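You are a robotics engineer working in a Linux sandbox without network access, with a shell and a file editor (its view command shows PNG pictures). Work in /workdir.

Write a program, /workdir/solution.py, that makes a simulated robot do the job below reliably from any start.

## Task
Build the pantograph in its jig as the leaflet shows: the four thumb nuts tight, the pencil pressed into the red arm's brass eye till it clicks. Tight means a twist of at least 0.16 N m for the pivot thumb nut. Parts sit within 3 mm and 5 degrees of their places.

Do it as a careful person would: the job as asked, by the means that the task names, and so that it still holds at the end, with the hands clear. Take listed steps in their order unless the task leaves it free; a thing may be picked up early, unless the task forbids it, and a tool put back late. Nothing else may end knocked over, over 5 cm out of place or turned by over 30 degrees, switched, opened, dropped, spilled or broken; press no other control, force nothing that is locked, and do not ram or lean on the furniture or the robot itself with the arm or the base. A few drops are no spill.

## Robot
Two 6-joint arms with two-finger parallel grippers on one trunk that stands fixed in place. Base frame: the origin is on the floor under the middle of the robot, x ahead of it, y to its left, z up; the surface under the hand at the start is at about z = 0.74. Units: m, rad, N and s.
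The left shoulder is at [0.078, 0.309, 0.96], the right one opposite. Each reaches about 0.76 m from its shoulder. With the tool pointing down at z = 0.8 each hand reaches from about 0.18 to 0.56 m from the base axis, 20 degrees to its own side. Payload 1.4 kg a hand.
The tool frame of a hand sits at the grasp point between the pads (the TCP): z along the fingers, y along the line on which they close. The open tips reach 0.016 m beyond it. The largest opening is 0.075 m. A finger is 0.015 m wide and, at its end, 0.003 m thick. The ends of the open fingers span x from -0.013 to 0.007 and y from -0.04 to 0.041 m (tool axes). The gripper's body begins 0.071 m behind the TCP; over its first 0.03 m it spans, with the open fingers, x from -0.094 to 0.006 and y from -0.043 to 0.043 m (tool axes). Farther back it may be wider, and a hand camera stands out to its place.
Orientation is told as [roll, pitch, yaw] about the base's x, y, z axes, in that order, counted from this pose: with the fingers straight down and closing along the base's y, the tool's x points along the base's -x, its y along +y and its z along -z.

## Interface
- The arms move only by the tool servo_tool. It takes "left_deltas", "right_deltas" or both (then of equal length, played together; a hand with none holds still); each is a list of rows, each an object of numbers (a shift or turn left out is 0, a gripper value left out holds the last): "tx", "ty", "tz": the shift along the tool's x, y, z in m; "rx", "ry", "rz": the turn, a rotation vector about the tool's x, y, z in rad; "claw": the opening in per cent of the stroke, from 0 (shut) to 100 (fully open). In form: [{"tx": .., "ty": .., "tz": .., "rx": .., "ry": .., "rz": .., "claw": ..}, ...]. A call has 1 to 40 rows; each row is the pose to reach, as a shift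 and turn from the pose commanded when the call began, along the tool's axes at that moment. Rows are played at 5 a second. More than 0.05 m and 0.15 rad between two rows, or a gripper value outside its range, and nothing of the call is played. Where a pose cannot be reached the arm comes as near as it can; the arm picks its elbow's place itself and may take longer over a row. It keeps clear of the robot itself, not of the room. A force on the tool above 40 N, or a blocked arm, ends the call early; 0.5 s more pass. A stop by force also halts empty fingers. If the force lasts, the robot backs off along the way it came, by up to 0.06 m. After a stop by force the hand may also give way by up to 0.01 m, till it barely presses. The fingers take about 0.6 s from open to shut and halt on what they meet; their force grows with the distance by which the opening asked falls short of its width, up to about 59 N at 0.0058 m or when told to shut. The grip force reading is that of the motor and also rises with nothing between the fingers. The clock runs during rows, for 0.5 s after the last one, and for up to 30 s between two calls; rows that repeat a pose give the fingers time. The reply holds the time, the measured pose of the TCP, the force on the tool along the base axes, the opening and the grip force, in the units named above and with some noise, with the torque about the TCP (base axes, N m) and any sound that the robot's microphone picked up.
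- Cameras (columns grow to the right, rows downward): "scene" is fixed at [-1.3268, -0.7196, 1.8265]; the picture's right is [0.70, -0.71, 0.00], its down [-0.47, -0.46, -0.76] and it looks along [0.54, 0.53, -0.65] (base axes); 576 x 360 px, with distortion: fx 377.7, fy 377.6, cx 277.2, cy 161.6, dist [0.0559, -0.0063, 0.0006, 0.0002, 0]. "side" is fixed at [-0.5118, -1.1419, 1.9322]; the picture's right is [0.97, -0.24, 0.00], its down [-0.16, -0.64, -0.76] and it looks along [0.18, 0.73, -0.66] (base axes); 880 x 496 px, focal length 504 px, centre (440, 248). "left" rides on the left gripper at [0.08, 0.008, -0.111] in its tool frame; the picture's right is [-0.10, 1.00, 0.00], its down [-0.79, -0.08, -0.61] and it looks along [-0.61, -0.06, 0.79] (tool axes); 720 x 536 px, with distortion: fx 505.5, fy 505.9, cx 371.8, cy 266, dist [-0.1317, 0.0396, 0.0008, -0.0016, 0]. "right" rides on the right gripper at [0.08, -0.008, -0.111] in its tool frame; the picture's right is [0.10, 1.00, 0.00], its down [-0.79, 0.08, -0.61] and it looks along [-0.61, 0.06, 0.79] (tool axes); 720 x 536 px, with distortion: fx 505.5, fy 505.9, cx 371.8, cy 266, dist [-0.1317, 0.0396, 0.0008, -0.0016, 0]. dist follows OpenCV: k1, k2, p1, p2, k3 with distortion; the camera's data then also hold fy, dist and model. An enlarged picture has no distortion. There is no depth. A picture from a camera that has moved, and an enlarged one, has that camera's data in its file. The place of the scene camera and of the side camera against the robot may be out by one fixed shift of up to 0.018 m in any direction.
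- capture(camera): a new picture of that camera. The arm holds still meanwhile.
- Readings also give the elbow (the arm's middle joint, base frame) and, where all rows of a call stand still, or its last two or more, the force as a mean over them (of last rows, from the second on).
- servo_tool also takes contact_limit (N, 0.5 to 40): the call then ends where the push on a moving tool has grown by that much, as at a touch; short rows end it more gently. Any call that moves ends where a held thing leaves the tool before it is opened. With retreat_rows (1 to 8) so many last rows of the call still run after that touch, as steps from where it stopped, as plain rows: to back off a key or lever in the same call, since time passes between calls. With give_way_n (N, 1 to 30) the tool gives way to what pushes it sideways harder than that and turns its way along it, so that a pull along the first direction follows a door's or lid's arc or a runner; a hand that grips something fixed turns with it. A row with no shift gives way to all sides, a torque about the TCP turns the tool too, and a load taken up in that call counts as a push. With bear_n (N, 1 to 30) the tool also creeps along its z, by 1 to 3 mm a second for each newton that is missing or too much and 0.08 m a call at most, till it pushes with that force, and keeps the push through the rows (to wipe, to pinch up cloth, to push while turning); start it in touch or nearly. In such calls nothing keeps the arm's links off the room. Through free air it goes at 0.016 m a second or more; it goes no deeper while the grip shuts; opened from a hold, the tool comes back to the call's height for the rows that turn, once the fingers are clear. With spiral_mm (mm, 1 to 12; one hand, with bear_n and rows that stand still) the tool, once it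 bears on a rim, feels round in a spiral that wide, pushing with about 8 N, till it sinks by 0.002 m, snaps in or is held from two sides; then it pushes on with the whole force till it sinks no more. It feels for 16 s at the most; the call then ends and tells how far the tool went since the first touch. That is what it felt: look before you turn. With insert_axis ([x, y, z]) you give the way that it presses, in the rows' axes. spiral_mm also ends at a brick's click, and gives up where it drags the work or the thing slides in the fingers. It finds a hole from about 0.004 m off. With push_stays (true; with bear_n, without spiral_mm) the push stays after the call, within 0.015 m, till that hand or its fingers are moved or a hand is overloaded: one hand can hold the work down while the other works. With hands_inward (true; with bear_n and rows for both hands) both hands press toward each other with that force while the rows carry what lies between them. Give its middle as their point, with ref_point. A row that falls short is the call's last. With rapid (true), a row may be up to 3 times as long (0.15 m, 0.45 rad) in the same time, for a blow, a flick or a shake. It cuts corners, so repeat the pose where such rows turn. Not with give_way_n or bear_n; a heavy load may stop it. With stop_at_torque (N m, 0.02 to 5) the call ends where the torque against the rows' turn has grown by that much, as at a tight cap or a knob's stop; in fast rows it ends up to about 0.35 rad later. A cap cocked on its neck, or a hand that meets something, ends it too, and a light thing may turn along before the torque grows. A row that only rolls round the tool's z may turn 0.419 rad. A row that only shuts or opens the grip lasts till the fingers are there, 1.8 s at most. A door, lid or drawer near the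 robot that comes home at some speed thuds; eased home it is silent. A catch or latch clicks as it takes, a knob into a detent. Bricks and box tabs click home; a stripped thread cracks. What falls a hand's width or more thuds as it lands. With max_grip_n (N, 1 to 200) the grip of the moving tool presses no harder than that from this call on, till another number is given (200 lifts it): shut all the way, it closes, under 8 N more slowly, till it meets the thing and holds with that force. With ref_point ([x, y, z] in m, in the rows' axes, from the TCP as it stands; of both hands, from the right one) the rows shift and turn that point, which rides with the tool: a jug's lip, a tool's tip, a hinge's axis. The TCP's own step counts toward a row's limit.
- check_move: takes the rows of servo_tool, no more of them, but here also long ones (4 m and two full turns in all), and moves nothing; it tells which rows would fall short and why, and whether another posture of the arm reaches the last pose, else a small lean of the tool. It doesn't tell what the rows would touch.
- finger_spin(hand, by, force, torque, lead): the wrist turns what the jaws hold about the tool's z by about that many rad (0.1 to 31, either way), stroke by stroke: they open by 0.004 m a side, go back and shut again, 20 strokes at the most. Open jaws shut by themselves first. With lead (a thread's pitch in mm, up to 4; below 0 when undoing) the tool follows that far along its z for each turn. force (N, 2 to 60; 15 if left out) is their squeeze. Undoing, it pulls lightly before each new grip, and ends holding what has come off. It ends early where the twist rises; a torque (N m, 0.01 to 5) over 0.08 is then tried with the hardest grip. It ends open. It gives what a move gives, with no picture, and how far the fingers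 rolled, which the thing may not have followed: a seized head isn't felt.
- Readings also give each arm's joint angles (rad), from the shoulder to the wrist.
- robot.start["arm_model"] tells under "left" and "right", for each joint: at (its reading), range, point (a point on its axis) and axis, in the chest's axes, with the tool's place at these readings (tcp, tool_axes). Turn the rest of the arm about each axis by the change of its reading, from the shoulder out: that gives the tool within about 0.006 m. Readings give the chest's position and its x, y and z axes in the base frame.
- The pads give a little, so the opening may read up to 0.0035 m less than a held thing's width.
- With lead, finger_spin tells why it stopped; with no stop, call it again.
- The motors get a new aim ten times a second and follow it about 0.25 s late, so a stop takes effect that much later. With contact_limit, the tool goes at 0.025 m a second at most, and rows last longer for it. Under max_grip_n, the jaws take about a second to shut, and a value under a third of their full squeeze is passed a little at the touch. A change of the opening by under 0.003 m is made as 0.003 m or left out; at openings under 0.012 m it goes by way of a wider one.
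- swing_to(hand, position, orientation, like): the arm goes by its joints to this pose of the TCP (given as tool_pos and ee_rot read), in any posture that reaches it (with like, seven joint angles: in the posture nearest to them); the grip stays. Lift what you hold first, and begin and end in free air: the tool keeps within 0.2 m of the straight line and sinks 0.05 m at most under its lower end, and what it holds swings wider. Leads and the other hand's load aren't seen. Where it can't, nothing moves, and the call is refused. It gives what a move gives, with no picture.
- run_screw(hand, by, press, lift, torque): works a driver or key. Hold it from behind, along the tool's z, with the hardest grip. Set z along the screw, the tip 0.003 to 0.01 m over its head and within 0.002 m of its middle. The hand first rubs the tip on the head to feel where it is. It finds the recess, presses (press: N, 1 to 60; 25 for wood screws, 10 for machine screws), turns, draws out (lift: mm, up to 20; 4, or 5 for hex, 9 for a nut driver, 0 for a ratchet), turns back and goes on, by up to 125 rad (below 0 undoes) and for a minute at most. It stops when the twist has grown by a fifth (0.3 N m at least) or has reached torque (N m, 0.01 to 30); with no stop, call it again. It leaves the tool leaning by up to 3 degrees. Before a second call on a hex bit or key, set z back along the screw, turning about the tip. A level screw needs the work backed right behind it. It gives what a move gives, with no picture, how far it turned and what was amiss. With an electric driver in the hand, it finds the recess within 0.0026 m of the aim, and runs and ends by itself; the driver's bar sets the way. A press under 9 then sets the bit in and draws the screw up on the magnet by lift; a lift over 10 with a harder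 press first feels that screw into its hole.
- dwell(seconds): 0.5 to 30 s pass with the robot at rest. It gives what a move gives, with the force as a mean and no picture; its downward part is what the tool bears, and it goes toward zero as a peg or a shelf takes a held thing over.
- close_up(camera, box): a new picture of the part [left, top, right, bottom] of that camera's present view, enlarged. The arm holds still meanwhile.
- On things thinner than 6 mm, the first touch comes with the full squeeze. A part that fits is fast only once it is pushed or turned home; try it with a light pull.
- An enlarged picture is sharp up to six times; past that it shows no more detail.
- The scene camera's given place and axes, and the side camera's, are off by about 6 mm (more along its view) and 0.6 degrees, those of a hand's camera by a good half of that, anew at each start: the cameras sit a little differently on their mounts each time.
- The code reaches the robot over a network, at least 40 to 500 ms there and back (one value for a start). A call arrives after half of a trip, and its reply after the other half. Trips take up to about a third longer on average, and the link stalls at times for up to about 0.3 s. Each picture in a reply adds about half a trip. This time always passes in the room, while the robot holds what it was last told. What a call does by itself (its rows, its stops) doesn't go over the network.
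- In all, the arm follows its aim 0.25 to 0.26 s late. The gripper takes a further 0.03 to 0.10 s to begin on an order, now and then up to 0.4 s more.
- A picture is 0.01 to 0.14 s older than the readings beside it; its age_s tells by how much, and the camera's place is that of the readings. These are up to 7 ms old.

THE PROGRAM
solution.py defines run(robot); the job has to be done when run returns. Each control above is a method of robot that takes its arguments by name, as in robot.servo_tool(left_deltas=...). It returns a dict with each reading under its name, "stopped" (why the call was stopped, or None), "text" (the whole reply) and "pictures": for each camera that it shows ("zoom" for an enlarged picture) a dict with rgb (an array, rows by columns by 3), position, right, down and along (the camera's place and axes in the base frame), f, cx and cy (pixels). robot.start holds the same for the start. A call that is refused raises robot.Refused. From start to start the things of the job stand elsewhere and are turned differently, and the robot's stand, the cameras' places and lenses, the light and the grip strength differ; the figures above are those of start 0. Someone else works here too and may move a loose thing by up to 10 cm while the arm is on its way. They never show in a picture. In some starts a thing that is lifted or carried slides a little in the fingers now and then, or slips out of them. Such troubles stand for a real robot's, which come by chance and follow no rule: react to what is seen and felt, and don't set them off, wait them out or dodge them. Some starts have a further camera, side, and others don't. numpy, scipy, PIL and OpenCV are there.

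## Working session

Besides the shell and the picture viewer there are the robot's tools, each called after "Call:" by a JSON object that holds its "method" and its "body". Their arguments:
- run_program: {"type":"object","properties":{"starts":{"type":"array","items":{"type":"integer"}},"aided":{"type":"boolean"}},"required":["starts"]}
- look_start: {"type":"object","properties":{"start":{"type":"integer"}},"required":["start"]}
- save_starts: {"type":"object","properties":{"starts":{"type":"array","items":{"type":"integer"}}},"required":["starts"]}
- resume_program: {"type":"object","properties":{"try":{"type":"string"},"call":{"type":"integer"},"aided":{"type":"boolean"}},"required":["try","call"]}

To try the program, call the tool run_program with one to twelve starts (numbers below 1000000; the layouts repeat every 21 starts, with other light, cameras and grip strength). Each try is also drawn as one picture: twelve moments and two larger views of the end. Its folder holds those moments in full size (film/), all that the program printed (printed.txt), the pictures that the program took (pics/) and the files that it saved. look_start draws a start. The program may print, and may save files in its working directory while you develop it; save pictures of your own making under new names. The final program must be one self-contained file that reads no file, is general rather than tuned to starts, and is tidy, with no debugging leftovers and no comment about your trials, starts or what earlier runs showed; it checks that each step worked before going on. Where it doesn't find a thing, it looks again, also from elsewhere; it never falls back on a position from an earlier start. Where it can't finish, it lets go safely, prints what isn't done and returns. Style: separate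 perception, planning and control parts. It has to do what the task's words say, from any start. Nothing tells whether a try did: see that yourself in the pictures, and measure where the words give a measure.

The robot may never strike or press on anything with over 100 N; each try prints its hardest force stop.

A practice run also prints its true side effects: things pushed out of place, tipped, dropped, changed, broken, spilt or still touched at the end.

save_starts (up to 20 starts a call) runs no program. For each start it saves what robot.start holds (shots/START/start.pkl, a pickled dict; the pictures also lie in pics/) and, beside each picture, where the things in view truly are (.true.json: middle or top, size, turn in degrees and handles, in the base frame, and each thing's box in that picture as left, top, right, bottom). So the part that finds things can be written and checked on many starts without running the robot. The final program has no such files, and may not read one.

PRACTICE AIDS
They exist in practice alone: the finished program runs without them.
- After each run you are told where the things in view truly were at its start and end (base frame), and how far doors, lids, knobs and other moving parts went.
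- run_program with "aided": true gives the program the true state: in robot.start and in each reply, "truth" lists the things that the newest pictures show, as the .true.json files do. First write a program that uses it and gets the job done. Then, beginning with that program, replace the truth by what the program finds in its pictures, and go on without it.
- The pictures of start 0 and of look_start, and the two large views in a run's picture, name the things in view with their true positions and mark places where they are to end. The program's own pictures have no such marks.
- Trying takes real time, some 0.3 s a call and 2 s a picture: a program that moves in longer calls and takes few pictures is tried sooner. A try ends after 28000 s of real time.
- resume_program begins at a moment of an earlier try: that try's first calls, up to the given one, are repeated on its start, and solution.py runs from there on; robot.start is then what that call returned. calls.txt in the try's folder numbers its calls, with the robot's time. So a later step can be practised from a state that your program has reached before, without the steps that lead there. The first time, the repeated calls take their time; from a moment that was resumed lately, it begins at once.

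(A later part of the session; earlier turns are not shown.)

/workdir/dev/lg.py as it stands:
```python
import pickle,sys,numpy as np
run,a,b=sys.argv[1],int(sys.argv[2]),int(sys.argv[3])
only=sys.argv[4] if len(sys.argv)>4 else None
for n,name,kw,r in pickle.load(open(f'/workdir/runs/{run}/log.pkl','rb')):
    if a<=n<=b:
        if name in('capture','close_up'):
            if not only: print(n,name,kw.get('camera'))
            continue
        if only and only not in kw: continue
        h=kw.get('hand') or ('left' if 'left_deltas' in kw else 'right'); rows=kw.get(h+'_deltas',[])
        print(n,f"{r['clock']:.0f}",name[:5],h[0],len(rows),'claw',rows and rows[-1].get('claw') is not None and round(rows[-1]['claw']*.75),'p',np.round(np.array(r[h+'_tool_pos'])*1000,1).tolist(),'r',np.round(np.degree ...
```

View /workdir/m1.png

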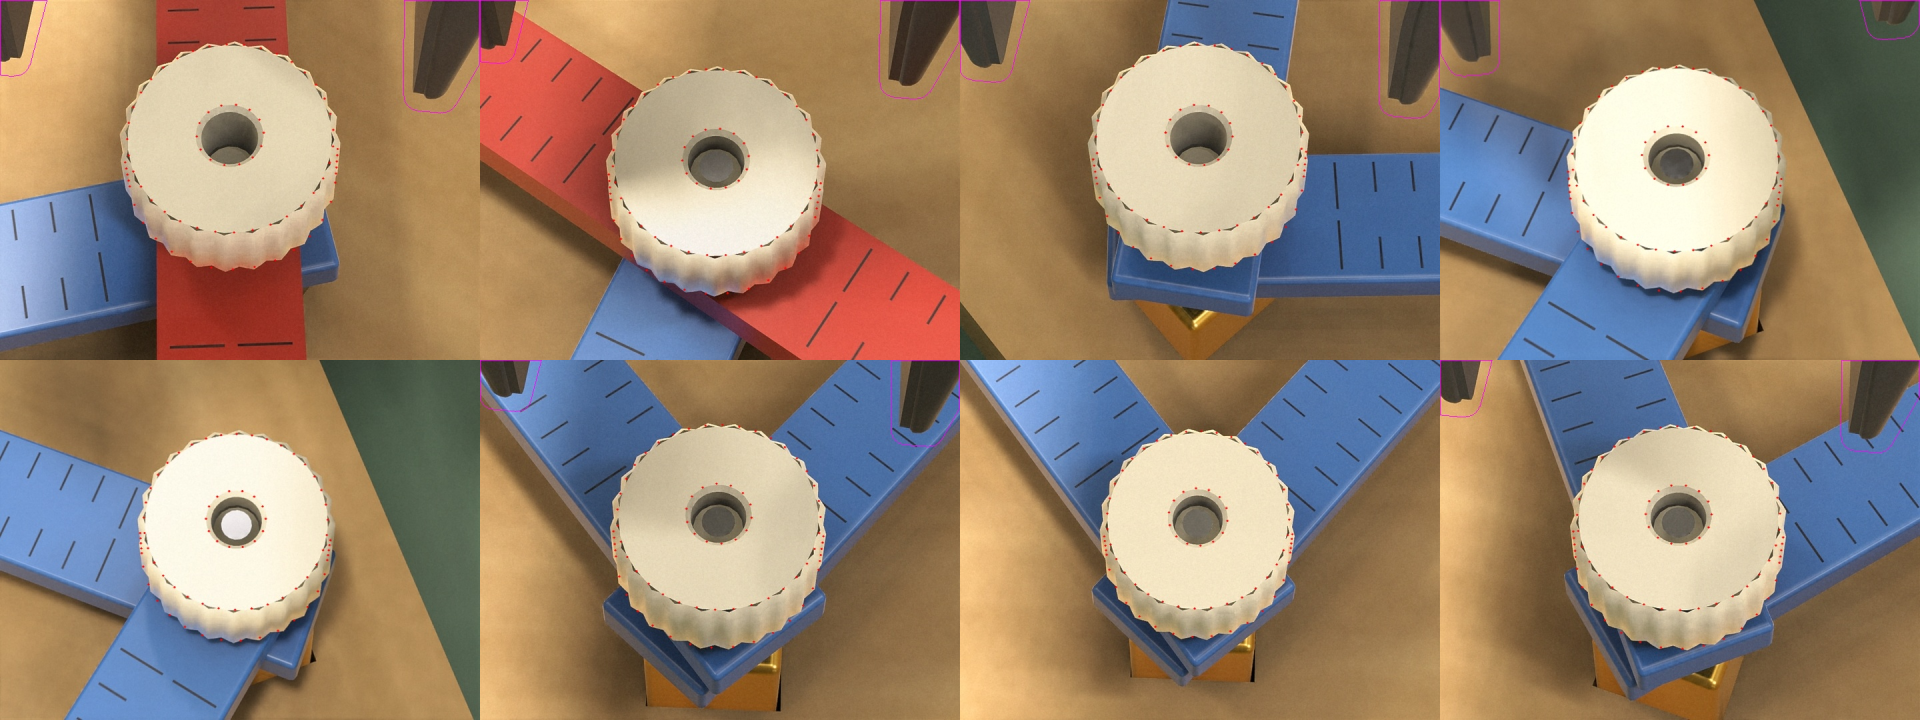

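```bash
cd /workdir; cat > dev/pl <<'EOF'
#!/bin/bash
# usage: pl run [sed range]
grep -v '^\[ck' /workdir/runs/$1/printed.txt | sed 's/; the commanded pose is now the measured one//; s/np.float64//g; s/ *RESULT/RESULT/; s/(the readings are from after the stop)//' | sed -n "${2:-1,\$}p" | cut -c1-${3:-170}
EOF
chmod +x dev/pl; dev/pl 043_start1 '/STEP anchor/,$'; python dev/lg.py 043_start1 163 176 | cut -c1-200
```

```text
[128 202s] STEP anchor
[130 206s]  pick anchor block 0.75 right final 3.0 0.032  [ 615 -198  775] L36 y-5 -> [343 215 780] L35 y90
[134 211s]   measure anchor block 0.68 119 [-0.5 -1.1 -0.9] [ 619.3 -199.2  738.6] yaw 85 tilt 1.6
[141 221s]   hold 0.64 120 [-0.2  0.1  0.8] [-0.2  2.7  0.1] 0.0312
[144 223s]   hold 0.63 120 [-0.8  0.2  1.8] [-0.3  3.9  0.1] 0.0312
[154 236s]   work [ 25.2 200.   -3.9] tilt 1.9 [0.7, -1.2, 12.0] 
[158 240s]   hold 0.4 120 [ 1.   0.2 -0.4] [-0.5  1.4 -0.1] 0.0312
[168 253s]   work [-21.1 156.6  -6.6] tilt 1.8 [-3.9, -6.4, 12.6] 
[172 256s]   hold 0.59 120 [-0.8  0.2  1. ] [-0.3  5.2 -0.3] 0.0312
[182 270s]   work [ 13.3 161.9 -19.7] tilt 1.1 [0.9, 0.2, 10.9] 
anchor: the right arm was stopped: stopped in row 1 (right hand): the force on the tool passed its limit at 40 N 
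[186 274s] REGROUP [('right', None, 0.0562)]
[187 276s] STEP anchor
[191 288s]  inspect: not seen anchor block [340.7 218.  755. ] True
[191 288s]  pick anchor block 0.6 left final 2.5 0.006  [338 219 788] L1 y-15 -> [341 221 792] L0 y-15
[195 293s]   measure anchor block 0.45 129 [5.7 0.7 7.1] [346.4 218.4 747.2] yaw 179 tilt 6.4
anchor: the anchor block is not where it was
[195 293s] REGROUP [('left', None, 0.0182)]
[196 295s] STEP tracer
[200 306s]  pick tracer post 0.69 right RELAY 7.7 0.018  [ 322 -338  759] L2 y-5 -> [363 -44 779] L0 y60
[204 313s]   measure tracer post 0.65 82 [ 2.  -0.5 -2.6] [ 306.6 -336.9  746.6] yaw -42 tilt 89.5
[213 324s]   hold 0.8 76 [-0.9  0.4  0.2] [-0.1 -0.1 -0.1] 0.0175
[214 327s]   work [ 23.9 -75.5   7.5] tilt 90.0 [-0.9, 1.1, 3.6] 
[220 341s]  pick tracer post 0.68 left final 4.7 0.006  [377 -21 779] L34 y60 -> [343  50 788] L58 y-90
[224 345s]   measure tracer post 0.47 77 [-0.5  0.1 -0.5] [354.1 -59.4 769. ] yaw -72 tilt 91.2
tracer: the tracer post is not where it was
[224 345s] REGROUP [('left', None, 0.0175)]
[225 348s] STEP tracer
[225 348s] seek [364.1 -43.  768.9]
[233 370s]  pick tracer post 0.62 left final 7.3 0.006  [377 -21 779] L33 y60 -> [343  50 788] L58 y-90
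[237 375s]   measure tracer post 0.55 85 [-0.4  0.1 -0.2] [354.2 -59.5 768.9] yaw -82 tilt 91.4
[247 390s]   hold 0.69 85 [ 0.2 -0.2  0.4] [-1.2 -1.1 -1.3] 0.0046
[250 392s]   hold 0.69 90 [-1.7 -0.2  2. ] [-1.2  8.6 -1.2] 0.0046
tracer: the left arm was stopped: stopped in row 21 (left hand): the force on the tool passed its limit at 42 N 
[262 408s] REGROUP [('left', 'tracer post', 0.0046)]
[266 414s]   hold 0.66 90 [-1.8  0.   2.3] [-0.9  8.8 -1.4] 0.0046
[267 417s]   work [188.9  75.1  25.6] tilt 6.9 [-0.6, 1.3, 2.3] 
[269 419s] STEP anchor
[269 419s] seek [364.  -43.1 768.8]
[277 436s] survey
anchor: no anchor block is found
[329 544s] REGROUP [('left', None, 0.0749)]
[330 547s] STEP anchor
[330 547s] seek [364.  -43.1 768.8]
[338 564s] survey
anchor: no anchor block is found
[390 672s] REGROUP [('left', None, 0.0749)]
[391 674s] STEP tracer
[393 680s]  pick tracer post 0.75 left RELAY 8.7 0.018  [508 124 778] L8 y-25 -> [371 194 778] L10 y60
[397 687s]   measure tracer post 0.78 77 [ 0.6  0.4 -0.3] [528.6 115.  768. ] yaw 98 tilt 89.4
[405 698s]   hold 0.71 77 [ 1.9 -0.1  1. ] [ 0.6  5.3 -0.2] 0.0175
[406 702s]   work [ 21.5 149.2  18.8] tilt 90.0 [-1.3, 0.1, 12.5] 
[410 713s]  inspect: not seen tracer post [369.  195.9 778.8] True
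[410 713s]  pick tracer post 0.6 left final 4.3 0.018  [361 182 784] L40 y-120 -> [343  45 779] L50 y-90
[414 717s]   measure tracer post 0.55 85 [-0.5  3.3 -3.1] [378.2 215.7 775.7] yaw 98 tilt 92.2
[423 730s]   hold 0.67 85 [-4.7  0.  11.1] [ 0.7 -1.3 -1.5] 0.0167
[426 731s]   hold 0.68 85 [-4.6  0.  11. ] [ 0.7 -1.2 -1.6] 0.0167
[430 740s]   work [ 8.6 -7.6 -8.8] tilt 0.3 [-0.1, 0.9, 6.7] 
[434 742s]   seated tracer post 0.84 64 [0.4 0.5 0.4]
RESULT 751s {'anchor': 4, 'tracer': 2} undone ['anchor', 'yellow arm', 'lower link', 'red arm', 'upper link', 'far nut', 'left nut', 'right nut', 'tracer nut', 'pencil']
163 245 servo r 1 claw False p [345.3, 200.1, 799.2] r [-3, -41, 92] F [1.1, 2.4, -1.7] T [-0.05, 0.05, 0.04] o 0.0312 51.0  
164 246 servo r 1 claw False p [345.4, 200.1, 799.2] r [-3, -41, 92] F [0.4, 1.3, -2.7] T [-0.04, 0.05, 0.06] o 0.0312 51.5  
165 247 servo r 1 claw False p [344.8, 200.4, 799.1] r [-3, -41, 92] F [1.5, 0.2, -1.9] T [-0.07, 0.05, 0.04] o 0.0312 51.4  
166 248 servo r 1 claw False p [344.8, 200.4, 799.1] r [-3, -41, 92] F [0.0, -0.5, -0.9] T [-0.02, 0.05, 0.0] o 0.0312 51.4  
167 248 servo r 1 claw False p [345.0, 200.2, 799.0] r [-3, -41, 92] F [0.6, 0.9, -1.1] T [-0.03, 0.07, 0.02] o 0.0312 51.0  
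168 253 servo r 21 claw False p [342.6, 197.4, 792.8] r [1, -36, 89] F [-3.9, -6.4, 12.6] T [-0.3, -0.12, -0.08] o 0.0312 51.2  
169 255 servo r 8 claw False p [338.8, 189.2, 797.8] r [3, -33, 88] F [-0.4, -0.2, -4.0] T [0.04, 0.0, 0.01] o 0.0312 51.2  
170 256 servo r 3 claw False p [347.6, 191.7, 799.2] r [5, -38, 86] F [3.5, 5.0, -4.1] T [-0.06, -0.06, 0.02] o 0.0312 51.0  
171 capture right
172 close_up right
173 259 servo r 5 claw False p [347.2, 199.4, 796.9] r [5, -40, 86] F [3.7, 4.2, -3.5] T [-0.08, 0.04, 0.0] o 0.0312 51.4  
174 260 servo r 1 claw False p [347.9, 202.2, 797.1] r [4, -41, 86] F [0.6, 1.0, -2.6] T [-0.07, 0.0, -0.06] o 0.0312 51.3  
175 260 servo r 1 claw False p [347.5, 202.5, 796.9] r [4, -41, 86] F [0.6, 0.2, -1.8] T [-0.08, -0.01, 0.0] o 0.0312 50.5  
176 261 servo r 1 claw False p [347.5, 202.5, 797.1] r [5, -41, 86] F [-1.1, -0.6, -1.5] T [-0.08, 0.03, -0.04] o 0.0312 50.9  
```

```bash
cd /workdir; wc -l src/*.py; ls runs | tail -20; cat dev/h.py; cat dev/pl
```

```text
   150 src/10_geometry.py
   152 src/15_shapes.py
    89 src/20_things.py
   108 src/25_robot.py
   163 src/30_vision.py
    72 src/35_jig.py
   215 src/40_parts.py
    80 src/45_calibration.py
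   222 src/50_scene.py
    62 src/60_terrain.py
    78 src/62_grasps.py
   197 src/64_planner.py
   217 src/70_arm.py
   219 src/80_worker.py
   123 src/85_skills.py
   214 src/90_job.py
  2361 total
035_start3
036_start1
037_start1
038_start1
039_start1
040_start1
041_start1
042_start1
043_start0
043_start1
043_start10
043_start11
043_start2
043_start3
043_start4
043_start5
043_start6
043_start7
043_start8
043_start9
import sys; sys.path.insert(0,'/workdir/dev')
sys.dont_write_bytecode=True
import panto
from panto import *
import traceback
exec(open('/workdir/dev/dbg.py').read())
class Spy:
    def __init__(s,robot,n=0):
        s.r=robot; s.n=n; s.start=robot.start; s.Refused=robot.Refused; s.log=[]; s.clock=0; s.truth=robot.start.get('truth')
    def __getattr__(s,name):
        if name.startswith('__'): raise AttributeError(name)
        f=getattr(s.r,name)
        def call(**kw):
            r=f(**kw); s.n+=1
            s.clock=r.get('clock',s.clock); s.truth=r.get('truth',s.truth)
            s.log.append((s.n,name,kw,{k:v for k,v in r.items() if k!='pictures'}))
            return r
        return call
def checkpoint(w,label):
    spy=w.arms[0].robot
    for a in w.arms: a.robot=None
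    pickle.dump((spy.n,w),open(f'ck_{label}.pkl','wb'))
    for a in w.arms: a.robot=spy
    print(f'[ck {label} call {spy.n} t={spy.clock:.0f}]')
def restore(robot,path):
    n,w=pickle.load(open(path,'rb'))
    spy=Spy(robot,n)
    for a in w.arms: a.robot=spy; a.__dict__.setdefault('clicked',False); a.__dict__.setdefault('in_step',True)
    return spy,w
def savelog(spy): pickle.dump(spy.log,open('log.pkl','wb'))
def mm(v): return np.round(np.array(v)*1000,1)
def describe(T):
    return f'{mm(T[:3,3])} yaw {np.degrees(heading(T[:3,0])):.0f} tilt {np.degrees(np.arccos(np.clip(T[2,2],-1,1))):.1f}'
def tooldesc(T):
    return f'{mm(T[:3,3])} lean {np.degrees(np.arccos(np.clip(-T[2,2],-1,1))):.0f} yaw {np.degrees(heading(T[:3,1]))-90:.0f}'
def seat_pose(S,name): return S.jig@pose(SEAT[name]-Z*JIG_THICKNESS)
def near_truth(spy,kind,p):
    ts=[t for t in (spy.truth or []) if kind in t['name']]
    return min(ts,key=lambda t:norm(np.array(t['centre'])-p)) if ts else None
def tr(spy,kind,p):
    t=near_truth(spy,kind,p)
    return t and (t['centre'],t['yaw'],t['tilt'],t['foot_top_z'])
def extra(r):
    return ' | '.join(l for l in r['text'].split('\n') if not any(l.startswith(k) for k in('left_','right_','chest','clock','right joints','left joints','stops so far')))
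def choose(w,kind,goal):
    ms=[(plan_move(w.scene,w.arms,t,goal),t) for t in w.scene.loose(kind)]
    ms=[x for x in ms if x[0]]
    return min(ms,key=lambda x:x[0].cost)
def say(step,t,m):
    print(step.name,m.arm.name,'final' if m.final else 'RELAY',round(m.cost,1),m.grasp.width,tooldesc(t.pose@m.grasp.tool),'->',tooldesc(m.goal@m.grasp.tool))
def heldpic(arm):
    tp=tool_picture(arm,arm.last_picture); return draw(tp,[(shown(tp,arm.held.shape,arm.hold),(0,0,255))])
def seenpic(w,arm,t):
    p=w.scene.view(arm,arm.last_picture); return draw(p,[(shown(p,t.shape,t.pose),(0,0,255))])
def small(ims,n,name,k=0.5): montage([cv2.resize(i,None,fx=k,fy=k,interpolation=cv2.INTER_AREA) for i in ims],n,name)
def get(w,step,ims):
    for k in range(3):
        try: return get1(w,step,ims)
        except Trouble as e:
            print('TROUBLE',e)
            for a in w.arms:
                if not a.parked: a.move(shifted(a.pose,Z*0.04))
def get1(w,step,ims):
    goal=w.scene.jig@step.place
    while True:
        m,t=choose(w,step.kind,goal); w.inspect(m.arm,t,t.pose@m.grasp.tool)
        m,t=choose(w,step.kind,goal); say(step,t,m); arm=m.arm
        ex=w.examine
        def spyex(arm,t):
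            try: ex(arm,t)
            finally: ims.append(seenpic(w,arm,t)); print(' seen',describe(t.pose))
        w.examine=spyex
        try: w.pick(t,m)
        finally: del w.examine
        fit=w.carry(arm,m.goal,0.04); ims.append(heldpic(arm))
        print(' held',arm.opening,round(fit.support,2),fit.count,mm(to_twist(arm.hold@m.grasp.tool)))
        if m.final: return m,t
        w.lay_down(arm,m.goal); w.let_go(arm)
def trace(w,spy):
    """Prints what the skills do."""
    import functools
    def wrapm(cls,name,after):
        f=getattr(cls,name)
        if hasattr(f,'orig'): f=f.orig
        def g(self,*a,**k):
            r=f(self,*a,**k); after(self,r,*a); return r
        g.orig=f; setattr(cls,name,g)
    def pre(): return f'[{spy.n} {spy.clock:.0f}s]'
    wrapm(Worker,'check_hold',lambda s,fit,arm:print(pre(),'  hold',round(fit.support,2),fit.count,mm(to_twist(arm.hold@arm.grasp.tool)),arm.opening))
    def worked(arm,r,stages,point,*a):
        T=arm.load; print(pre(),'  work',mm(apply(inv(w.scene.jig),apply(T,point))),'tilt',round(np.degrees(np.arccos(np.clip(T[2,2],-1,1))),1),spy.log[-1][3][arm.name+'_contact_force'],extra(spy.log[-1][3]))
    wrapm(Arm,'work',worked)
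    def ran(arm,r,*a):
        kw=spy.log[-1][2]; rep=spy.log[-1][3]
        if kw.get('max_grip_n')==TURNING_GRIP: print(pre(),'  stroke',arm.twist,arm.opening,rep[arm.name+'_contact_force'],extra(rep))
        elif extra(rep): print(pre(),'  note',extra(rep))
    wrapm(Arm,'run',ran)
def short(T): return f'{np.round(T[:3,3]*1000).astype(int)} L{np.degrees(np.arccos(np.clip(-T[2,2],-1,1))):.0f} y{np.degrees(wrap(heading(T[:3,1])-np.pi/2)):.0f}'
def watch(job,spy,pics=True):
    """Logs what the job does, saves checkpoints and overlay pictures."""
    def pre(): return f'[{spy.n} {spy.clock:.0f}s]'
    def wrapm(cls,name,before=None,after=None):
        f=getattr(cls,name); f=getattr(f,'orig',f)
        def g(self,*a,**k):
            if before: before(self,*a)
            r=f(self,*a,**k)
            if after: after(self,r,*a)
            return r
        g.orig=f; setattr(cls,name,g)
    def wrapf(name,after):
        f=getattr(panto,name); f=getattr(f,'orig',f)
        def g(*a,**k):
            r=f(*a,**k); after(r,*a); return r
        g.orig=f; setattr(panto,name,g)
    os.makedirs('o',exist_ok=True)
    def save(tag,im): cv2.imwrite(f'o/{spy.n:04d}_{tag}.jpg',im)
    def ck(self,step):
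        sb=self.setbacks; self.setbacks=None
        checkpoint(self,f'{spy.n}'); self.setbacks=sb
        print(pre(),'STEP',step.name,flush=True); savelog(spy)
    wrapm(Job,'perform',ck)
    wrapm(Job,'regroup',lambda s,step:print(pre(),'REGROUP',[(a.name,a.held and a.held.kind,a.opening) for a in s.arms if not a.parked]))
    wrapm(Worker,'prepare',None,lambda s,r:print(pre(),'prepared',describe(s.scene.jig),[(t.kind[:8],round(t.score,2),*np.round(t.middle[:2]*100).astype(int).tolist()) for t in s.scene.things]))
    wrapm(Worker,'survey',lambda s,*a:print(pre(),'survey'))
    wrapm(Worker,'seek',lambda s,k,p,e:print(pre(),'seek',mm(p)))
    wrapm(Worker,'inspect',None,lambda s,r,arm,t,*a:None if t in r else print(pre(),' inspect: not seen',t.kind,mm(t.middle),t in s.scene.things))
    wrapm(Worker,'pick',lambda s,t,m:print(pre(),' pick',t.kind,round(t.score,2),m.arm.name,'final' if m.final else 'RELAY',round(m.cost,1),m.grasp.width,'rough'*m.grasp.rough,short(t.pose@m.grasp.tool),'->',short(m.goal@m.grasp.tool)))
    wrapm(Worker,'drag',lambda s,t,d:print(pre(),' drag',t.kind,d.arm.name,short(pressing_tool(t,d.turn)[0]),mm(d.way)))
    def measured(s,fit,pic,t,T,*a):
        print(pre(),'  measure',t.kind,round(fit.support,2),fit.count,mm(fit.pose[:3,3]-t.pose[:3,3]),describe(fit.pose))
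        save('meas',draw(pic,[(shown(pic,t.shape,fit.pose),(0,0,255))]))
    wrapm(Scene,'measure',None,measured)
    def seated(s,fit,pic,t,T):
        print(pre(),'  seated',t.kind,round(fit.support,2),fit.count,mm(apply(fit.pose,t.shape.middle)-apply(T,t.shape.middle)))
        save('seat',draw(pic,[(shown(pic,t.shape,fit.pose),(0,0,255))]))
    wrapm(Scene,'measure_seated',None,seated)
    def held(fit,arm,data):
        d=to_twist(fit.pose@arm.grasp.tool)
        print(pre(),'  hold',round(fit.support,2),fit.count,mm(d[:3]),np.round(np.degrees(d[3:]),1),arm.opening)
        tp=tool_picture(arm,data); save('hold',draw(tp,[(shown(tp,arm.held.shape,fit.pose),(0,0,255))]))
    wrapf('locate_held',held)
    def worked(arm,r,stages,point,*a):
        T=arm.load; print(pre(),'  work',mm(apply(inv(job.scene.jig),apply(T,point))),'tilt',round(np.degrees(np.arccos(np.clip(T[2,2],-1,1))),1),spy.log[-1][3][arm.name+'_contact_force'],extra(spy.log[-1][3]))
    wrapm(Arm,'work',None,worked)
    strokes=[]
    def ran(arm,r,*a):
        kw=spy.log[-1][2]; rep=spy.log[-1][3]
        if kw.get('max_grip_n')==TURNING_GRIP: strokes.append(arm.twist if arm.spans(NUT_WIDTH) else ('open',arm.opening))
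        if extra(rep): print(pre(),'  note',extra(rep)[:200])
    wrapm(Arm,'run',None,ran)
    wrapf('plan_strokes',lambda p,*a:(strokes.clear(),print(pre(),' strokes',p and (p.arm.name,np.round(np.degrees(p[2:]))))))
    def tight(r,tw):
        if sys._getframe(2).f_code.co_name=='tighten' and getattr(tight,'n',-1)==len(tw): print(pre(),'  twists',strokes)
        tight.n=len(tw)
    wrapf('is_tight',tight)
def play(robot,path=None,until=None,most=None):
    if most: panto.MOST_FAILURES=most
    if path:
        spy,job=restore(robot,path); job.setbacks=(Trouble,robot.Refused)
    else:
        spy=Spy(robot); job=Job(spy)
    watch(job,spy)
    if until:
        ns=Job.next_step
        Job.next_step=lambda s:None if until in s.done else ns(s)
    try:
        job.build(); job.withdraw()
    except Exception:
        traceback.print_exc(file=sys.stdout)
    savelog(spy)
    out=sys.stdout
    print(' '*6000+'RESULT',f'{spy.clock:.0f}s',dict(job.failures),'undone',[s.name for g in LEAFLET for s in g if s.name not in job.done])
#!/bin/bash
# usage: pl run [sed range]
grep -v '^\[ck' /workdir/runs/$1/printed.txt | sed 's/; the commanded pose is now the measured one//; s/np.float64//g; s/ *RESULT/RESULT/; s/(the readings are from after the stop)//' | sed -n "${2:-1,\$}p" | cut -c1-${3:-170}
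```

```bash
cd /workdir; cat src/90_job.py
```

```text
# ----------------------------------------------------------------------------
# The job: the leaflet's steps, each one checked, and what is done when one goes wrong
# ----------------------------------------------------------------------------

MOST_FAILURES = 8
AWKWARD = 18


def kinds_for(step):
    return ("pencil in stand", "pencil") if step.kind == "pencil" else (step.kind,)


class Job(Fitter):
    def __init__(self, robot):
        super().__init__(robot)
        self.setbacks = (Trouble, robot.Refused)
        self.ready, self.done, self.failures = False, set(), Counter()
        self.last_place = None

    def choose(self, step):
        """The loose part that is best taken for a step, and its first move, if it can be grasped."""
        def enough():
            return self.scene.loose(*kinds_for(step))

        if not enough() and self.last_place is not None:
            self.seek(kinds_like(step.kind), self.last_place, enough)
        if not enough():
            self.survey(self.arms, kinds_like(step.kind), enough)
        if not enough():
            raise Trouble(f"no {step.kind} is found")
        options = [(thing, plan_move(self.scene, self.arms, thing, self.scene.jig @ step.place)) for thing in enough()]
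        return min(options, key=lambda option: (option[1].cost if option[1] else AWKWARD) - 12 * min(option[0].score, 0.7))

    def find(self, step):
        """Chooses a part, and makes sure by a close look that it lies where it is thought to."""
        checked = []
        for _ in range(8):
            thing, move = self.choose(step)
            self.last_place = thing.middle
            if thing in checked:
                return thing, move
            if move:
                checked += [thing] + self.inspect(move.arm, thing, thing.pose @ move.grasp.tool)
            else:
                checked += [thing] + self.inspect(self.nearest_arm(thing.middle), thing)
        raise Trouble(f"no {step.kind} is found")

    def fetch(self, step):
        """Brings a part over its place, by way of drags and relays where needed."""
        for _ in range(8):
            thing, move = self.find(step)
            drag = plan_drag(self.scene, self.arms, thing) if move is None or move.cost > AWKWARD else None
            if drag:
                self.drag(thing, drag)
                continue
            if move is None:
                break
            self.pick(thing, move)
            self.carry(move.arm, move.goal)
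            if move.final:
                return move
            self.lay_down(move.arm, move.goal)
            self.let_go(move.arm)
        raise Trouble(f"the {step.kind} cannot be brought to its place")

    def height_in_place(self, arm, thing, step):
        """How far a thing stands above its place, or None if it is not seen there from any of three sides."""
        place = nearest_alike(thing.kind, self.scene.jig @ step.place, thing.pose)
        middle = apply(place, thing.shape.middle)
        for turn in (None, 0.4, -0.4):
            if turn is None:
                picture = self.look(arm)
            else:
                yaws = heading(middle - arm.chain.shoulder) + turn + np.linspace(-0.2, 0.2, 3)
                picture = self.go_and_look(arm, middle, 0.3 if thing.kind in BARS else 0.2, yaws)
            if picture is None:
                continue
            if thing.kind not in BARS:
                picture = self.look_closely(arm, picture, apply(place, thing.shape.corners))
            fit = self.scene.measure_seated(picture, thing, place)
            off = apply(fit.pose, thing.shape.middle) - middle
            if fit.support > 0.6 and fit.count > 20 and norm(off[:2]) < 0.003:
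                thing.pose = shifted(place, Z * off[2])
                return off[2]
        return None

    def confirm(self, arm, thing, step):
        """Takes a thing as seated if it is seen in its place; a nut may still stand high on its stud."""
        height = self.height_in_place(arm, thing, step)
        if height is None or height > (THREAD_LENGTH if thing.kind == "thumb nut" else 0) + 0.0025:
            thing.seat = None
            raise Trouble(f"the {thing.kind} does not sit in its place")
        thing.seat = step.name
        if thing.kind != "thumb nut":
            thing.pose = shifted(thing.pose, -Z * height)
        return height

    def perform(self, step):
        if step.kind == "pencil":
            self.fit_pencil(step)
        else:
            thing = self.fit_part(step)
            if step.kind == "thumb nut" and self.confirm(self.tighten(thing, self.scene.jig @ step.place), thing, step) > 0.002:
                raise Trouble("the nut is not down on the arms")
        self.done.add(step.name)

    def fit_part(self, step):
        thing = self.scene.seated(step.name)
        if thing:
            self.confirm(self.nearest_arm(thing.middle), thing, step)
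            return thing
        move = self.fetch(step)
        thing = move.arm.held
        if step.studs:
            self.thread(move.arm, move.goal, step.studs)
        else:
            self.plug(move.arm, move.goal)
        self.let_go(move.arm)
        self.confirm(move.arm, thing, step)
        return thing

    def fit_pencil(self, step):
        """A pencil that already stands in the eye is not lifted again, as the whole frame might come with it."""
        pencil = self.scene.seated(step.name)
        if pencil:
            move = plan_move(self.scene, self.arms, pencil, pencil.pose)
            if move is None:
                raise Trouble("no hand can press the pencil")
            self.take_hold(pencil, move)
        else:
            move = self.fetch(step)
            pencil = move.arm.held
            self.enter_eye(move.arm, move.goal)
        pencil.seat = step.name
        if not self.press_home(move.arm, move.goal):
            self.confirm(move.arm, pencil, step)
            raise Trouble("the pencil does not click in")

    def regroup(self, step):
        """After a setback: gets the hands empty and clear, and finds what has fallen."""
        for arm in self.arms:
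            if arm.parked:
                continue
            arm.troubles.append(arm.pose)
            if arm.held is None:
                arm.move(shifted(arm.pose, Z * HOVER), 0.012, opening=arm.opening + FINGER_ROOM, fingers_first=True)
            elif arm.held.seat:
                self.let_go(arm)
            elif arm.empty:
                self.recover_fallen(arm, step)
            else:
                self.set_down(arm)

    def recover_fallen(self, arm, step):
        thing, arm.held = arm.held, None
        self.scene.things.remove(thing)
        self.last_place = thing.middle * (1, 1, 0) + Z * TABLE
        arm.move(shifted(arm.pose, Z * 0.03), opening=STROKE)
        if norm(apply(self.scene.jig @ step.place, thing.shape.middle) - apply(thing.pose, thing.shape.middle)) < 0.06:
            with contextlib.suppress(Trouble):
                self.confirm(arm, thing, step)
                self.scene.things.append(thing)
                return
        count = len(self.scene.loose(thing.kind))
        self.seek(kinds_like(thing.kind), self.last_place, lambda: len(self.scene.loose(thing.kind)) > count)

    def set_down(self, arm):
        arm.move(shifted(arm.pose, Z * 0.03), 0.008)
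        goal = plan_set_down(self.scene, arm)
        if goal is None:
            goal = arm.taken_at
        self.carry(arm, goal)
        self.lay_down(arm, goal)
        self.let_go(arm)

    def next_step(self):
        """The step of the leaflet's first unfinished picture that has failed least."""
        for group in LEAFLET:
            steps = [step for step in group if step.name not in self.done]
            if steps:
                return min(steps, key=lambda step: self.failures[step.name] // 2)
        return None

    def build(self):
        upset = None
        while (step := self.next_step()) and self.failures[step.name] < MOST_FAILURES:
            try:
                if upset:
                    self.regroup(upset)
                    upset = None
                if not self.ready:
                    self.prepare()
                    self.ready = True
                self.perform(step)
            except self.setbacks as setback:
                print(f"{step.name}: {setback}")
                self.failures[step.name] += 1
                upset = step

    def withdraw(self):
        for arm in self.arms:
            for action in (self.set_down, self.park) if arm.held else (self.park,):
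                try:
                    action(arm)
                except self.setbacks as setback:
                    print(f"withdrawing the {arm.name} arm: {setback}")


def run(robot):
    job = Job(robot)
    job.build()
    job.withdraw()
    undone = [step.name for group in LEAFLET for step in group if step.name not in job.done]
    print("Not done: " + ", ".join(undone) if undone else "The pantograph is built.")
```

```bash
cd /workdir; cat src/85_skills.py
```

```text
# ----------------------------------------------------------------------------
# Control: fitting the parts
# ----------------------------------------------------------------------------

ASIDE = np.array([(0, 0, 0), (0, 0, 0), (1, 0, 0), (-1, 0, 0), (0, 1, 0), (0, -1, 0), (1, 1, 0), (-1, -1, 0)]) * 0.0015
CORNERS = ((1, 1), (-1, -1), (1, -1), (-1, 1))
THREAD_LENGTH = 0.006
THREAD_PITCH = 0.001
TURNING_GRIP = 40
TIGHT = 0.2
HARDEST_PUSH = 31


class Fitter(Worker):
    def plug(self, arm, seat):
        """Dips one corner of a square peg into its socket, pushes it into the socket's corner, and rights it."""
        block = arm.held.shape.pieces[0]
        outward = apply(inv(seat), arm.chain.shoulder)[:2] < 0
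        for corner in CORNERS + CORNERS[:2]:
            signs = np.where(outward, 1, -1) * corner
            low = block.centre + block.half * (*signs, -1)
            toward = unit(seat[:3, :3] @ (*signs, 0))
            depth = self.scene.jig[2, 3] - apply(seat, low)[2]
            tilted = turned(seat, np.cross(Z, toward) * 0.08, apply(seat, low))
            over = shifted(tilted, Z * (depth - 0.0015) - toward * 0.001)
            arm.move(shifted(over, Z * 0.016) @ inv(arm.hold))
            self.check_hold(arm)
            drop = arm.poise(over, low, np.array([0.5, 0.5, 1, 30, 30, 10]) / 1000)
            arm.work([(None, -Z * 1.5, 2), (None, toward * 4 - Z * 1.5, 2), (None, toward * 4 - Z * 2, 2),
                      (shifted(seat, Z * (depth - 0.006)), toward * 2 - Z * 3, 7), (seat, -Z * 5, 3)], low, drop + 0.001)
            if arm.load[2, 3] < seat[2, 3] + 0.0015:
                return
            arm.move(shifted(arm.pose, Z * 0.022), 0.004)
        raise Trouble(f"the {arm.held.kind} does not go into its socket")

    def thread(self, arm, goal, studs):
        """Lowers the holes of an arm, or of a nut, over their studs."""
        is_nut = arm.held.kind == "thumb nut"
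        tips = apply(self.scene.jig, [SEAT[stud] + Z * (SEATED + STUD_TOP) for stud in studs[-2:]])
        over = shifted(goal, Z * (tips[0, 2] - goal[2, 3]))
        holes = apply(inv(over), tips)
        within = np.array([0.5, 0.5, 1, 15, 15, 50 if is_nut else 6]) / 1000
        for aside in ASIDE:
            arm.move(shifted(over, Z * 0.012) @ inv(arm.hold))
            self.check_hold(arm)
            drop = arm.poise(shifted(over, aside), holes.mean(0), within)
            arm.work([(None, -Z * 3, 3)] * is_nut, holes.mean(0), drop + 0.003)
            if not is_nut:
                arm.move(shifted(over, aside - Z * 0.011) @ inv(arm.hold), 0.003)
            if (apply(arm.load, holes) - tips)[:, 2].max() < (-0.004 if is_nut else -0.006):
                break
            arm.move(shifted(arm.pose, Z * 0.022), 0.004)
        else:
            raise Trouble(f"the {arm.held.kind} does not go over its studs")
        if not is_nut:
            arm.move(shifted(goal, Z * 0.001) @ inv(arm.hold), 0.003)

    def tighten(self, nut, place):
        """Turns a nut down its thread, stroke by stroke, till it twists the hand back stroke after stroke."""
        middle = apply(place, Z * WHEEL)
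        plan = plan_strokes(self.scene, self.arms, nut, middle)
        if plan is None:
            raise Trouble("no hand can turn the nut")
        arm, pad, opening = plan.arm, pad_point(plan.lean, WHEEL_DEPTH), NUT_WIDTH + FINGER_ROOM
        yaws = np.linspace(plan.first, plan.last, int((plan.first - plan.last) / 0.13) + 2)

        def route(rise):
            return [arm.calibration.motors(wheel_tool(middle + Z * rise, plan.lean, yaw)) for yaw in yaws]

        self.travel(arm, route(HOVER)[-1], opening)
        for part in np.array_split(route(0.025)[::-1], 2):
            arm.run(part)
            self.look(arm)
        twists, height, way_in = [], nut.pose[2, 3] - place[2, 3], []
        for _ in np.arange(0, 9.5, (plan.first - plan.last) / (2 * np.pi)):
            rise = max(height - len(twists) * (plan.first - plan.last) / (2 * np.pi) * THREAD_PITCH, 0.0015)
            arm.run(way_in + [route(rise + k)[0] for k in (0.005, 0.002, 0)], opening, fingers_first=True)
            start = wheel_tool(middle + Z * rise, plan.lean, plan.first)
            if arm.settle(start, GRASP_WITHIN * (1.5, 1.5, 1.5, 2, 2, 4), pad, tries=4) > 2.5:
                break
            arm.run(route(rise)[1:], 0, forces=[-2 * Z] * len(yaws), point=pad, fingers_first=True, max_grip_n=TURNING_GRIP)
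            if not arm.spans(NUT_WIDTH):
                break
            twists.append(arm.twist)
            if is_tight(twists):
                break
            way_in = route(rise + 0.006)[:0:-1]
        arm.grip(opening)
        arm.move(shifted(arm.pose, Z * HOVER), 0.012)
        if not is_tight(twists):
            raise Trouble("the nut does not come tight")
        return arm

    def enter_eye(self, arm, goal):
        """Puts the pencil's tip through the red arm's eye, and lowers it onto its collar."""
        eye = shifted(goal, Z * COLLAR)
        for aside in ASIDE:
            arm.move(shifted(eye, Z * 0.012) @ inv(arm.hold))
            self.check_hold(arm)
            drop = arm.poise(shifted(eye, 1.5 * aside), 0 * Z, np.array([0.8, 0.8, 1, 20, 20, 80]) / 1000)
            arm.work([(None, -Z, 2)], 0 * Z, drop + 0.006)
            if arm.load[2, 3] < eye[2, 3] - 0.005:
                arm.move(shifted(goal, Z * 0.003) @ inv(arm.hold), 0.004)
                if arm.load[2, 3] < goal[2, 3] + 0.012:
                    return
            arm.move(shifted(eye, Z * 0.012) @ inv(arm.hold), 0.004)
        raise Trouble("the pencil does not go into the eye")

    def press_home(self, arm, goal):
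        """Presses the pencil ever harder till it clicks, and lets go of it. Tells whether it clicked."""
        arm.clicked = False
        for force in range(8, 52, 4):
            arm.work([(goal, -Z * (force - 4), 1), (goal, -Z * force, 3)], 0 * Z)
            if arm.clicked or arm.push > HARDEST_PUSH:
                break
        arm.work([(None, -Z * 2, 1)], 0 * Z)
        self.let_go(arm)
        return arm.clicked


def is_tight(twists):
    """Whether the last two strokes both ended against a twist well beyond the arm's own friction."""
    return len(twists) > 4 and min(twists[-2:]) > min(np.percentile(twists, 30), 0.25) + TIGHT
```

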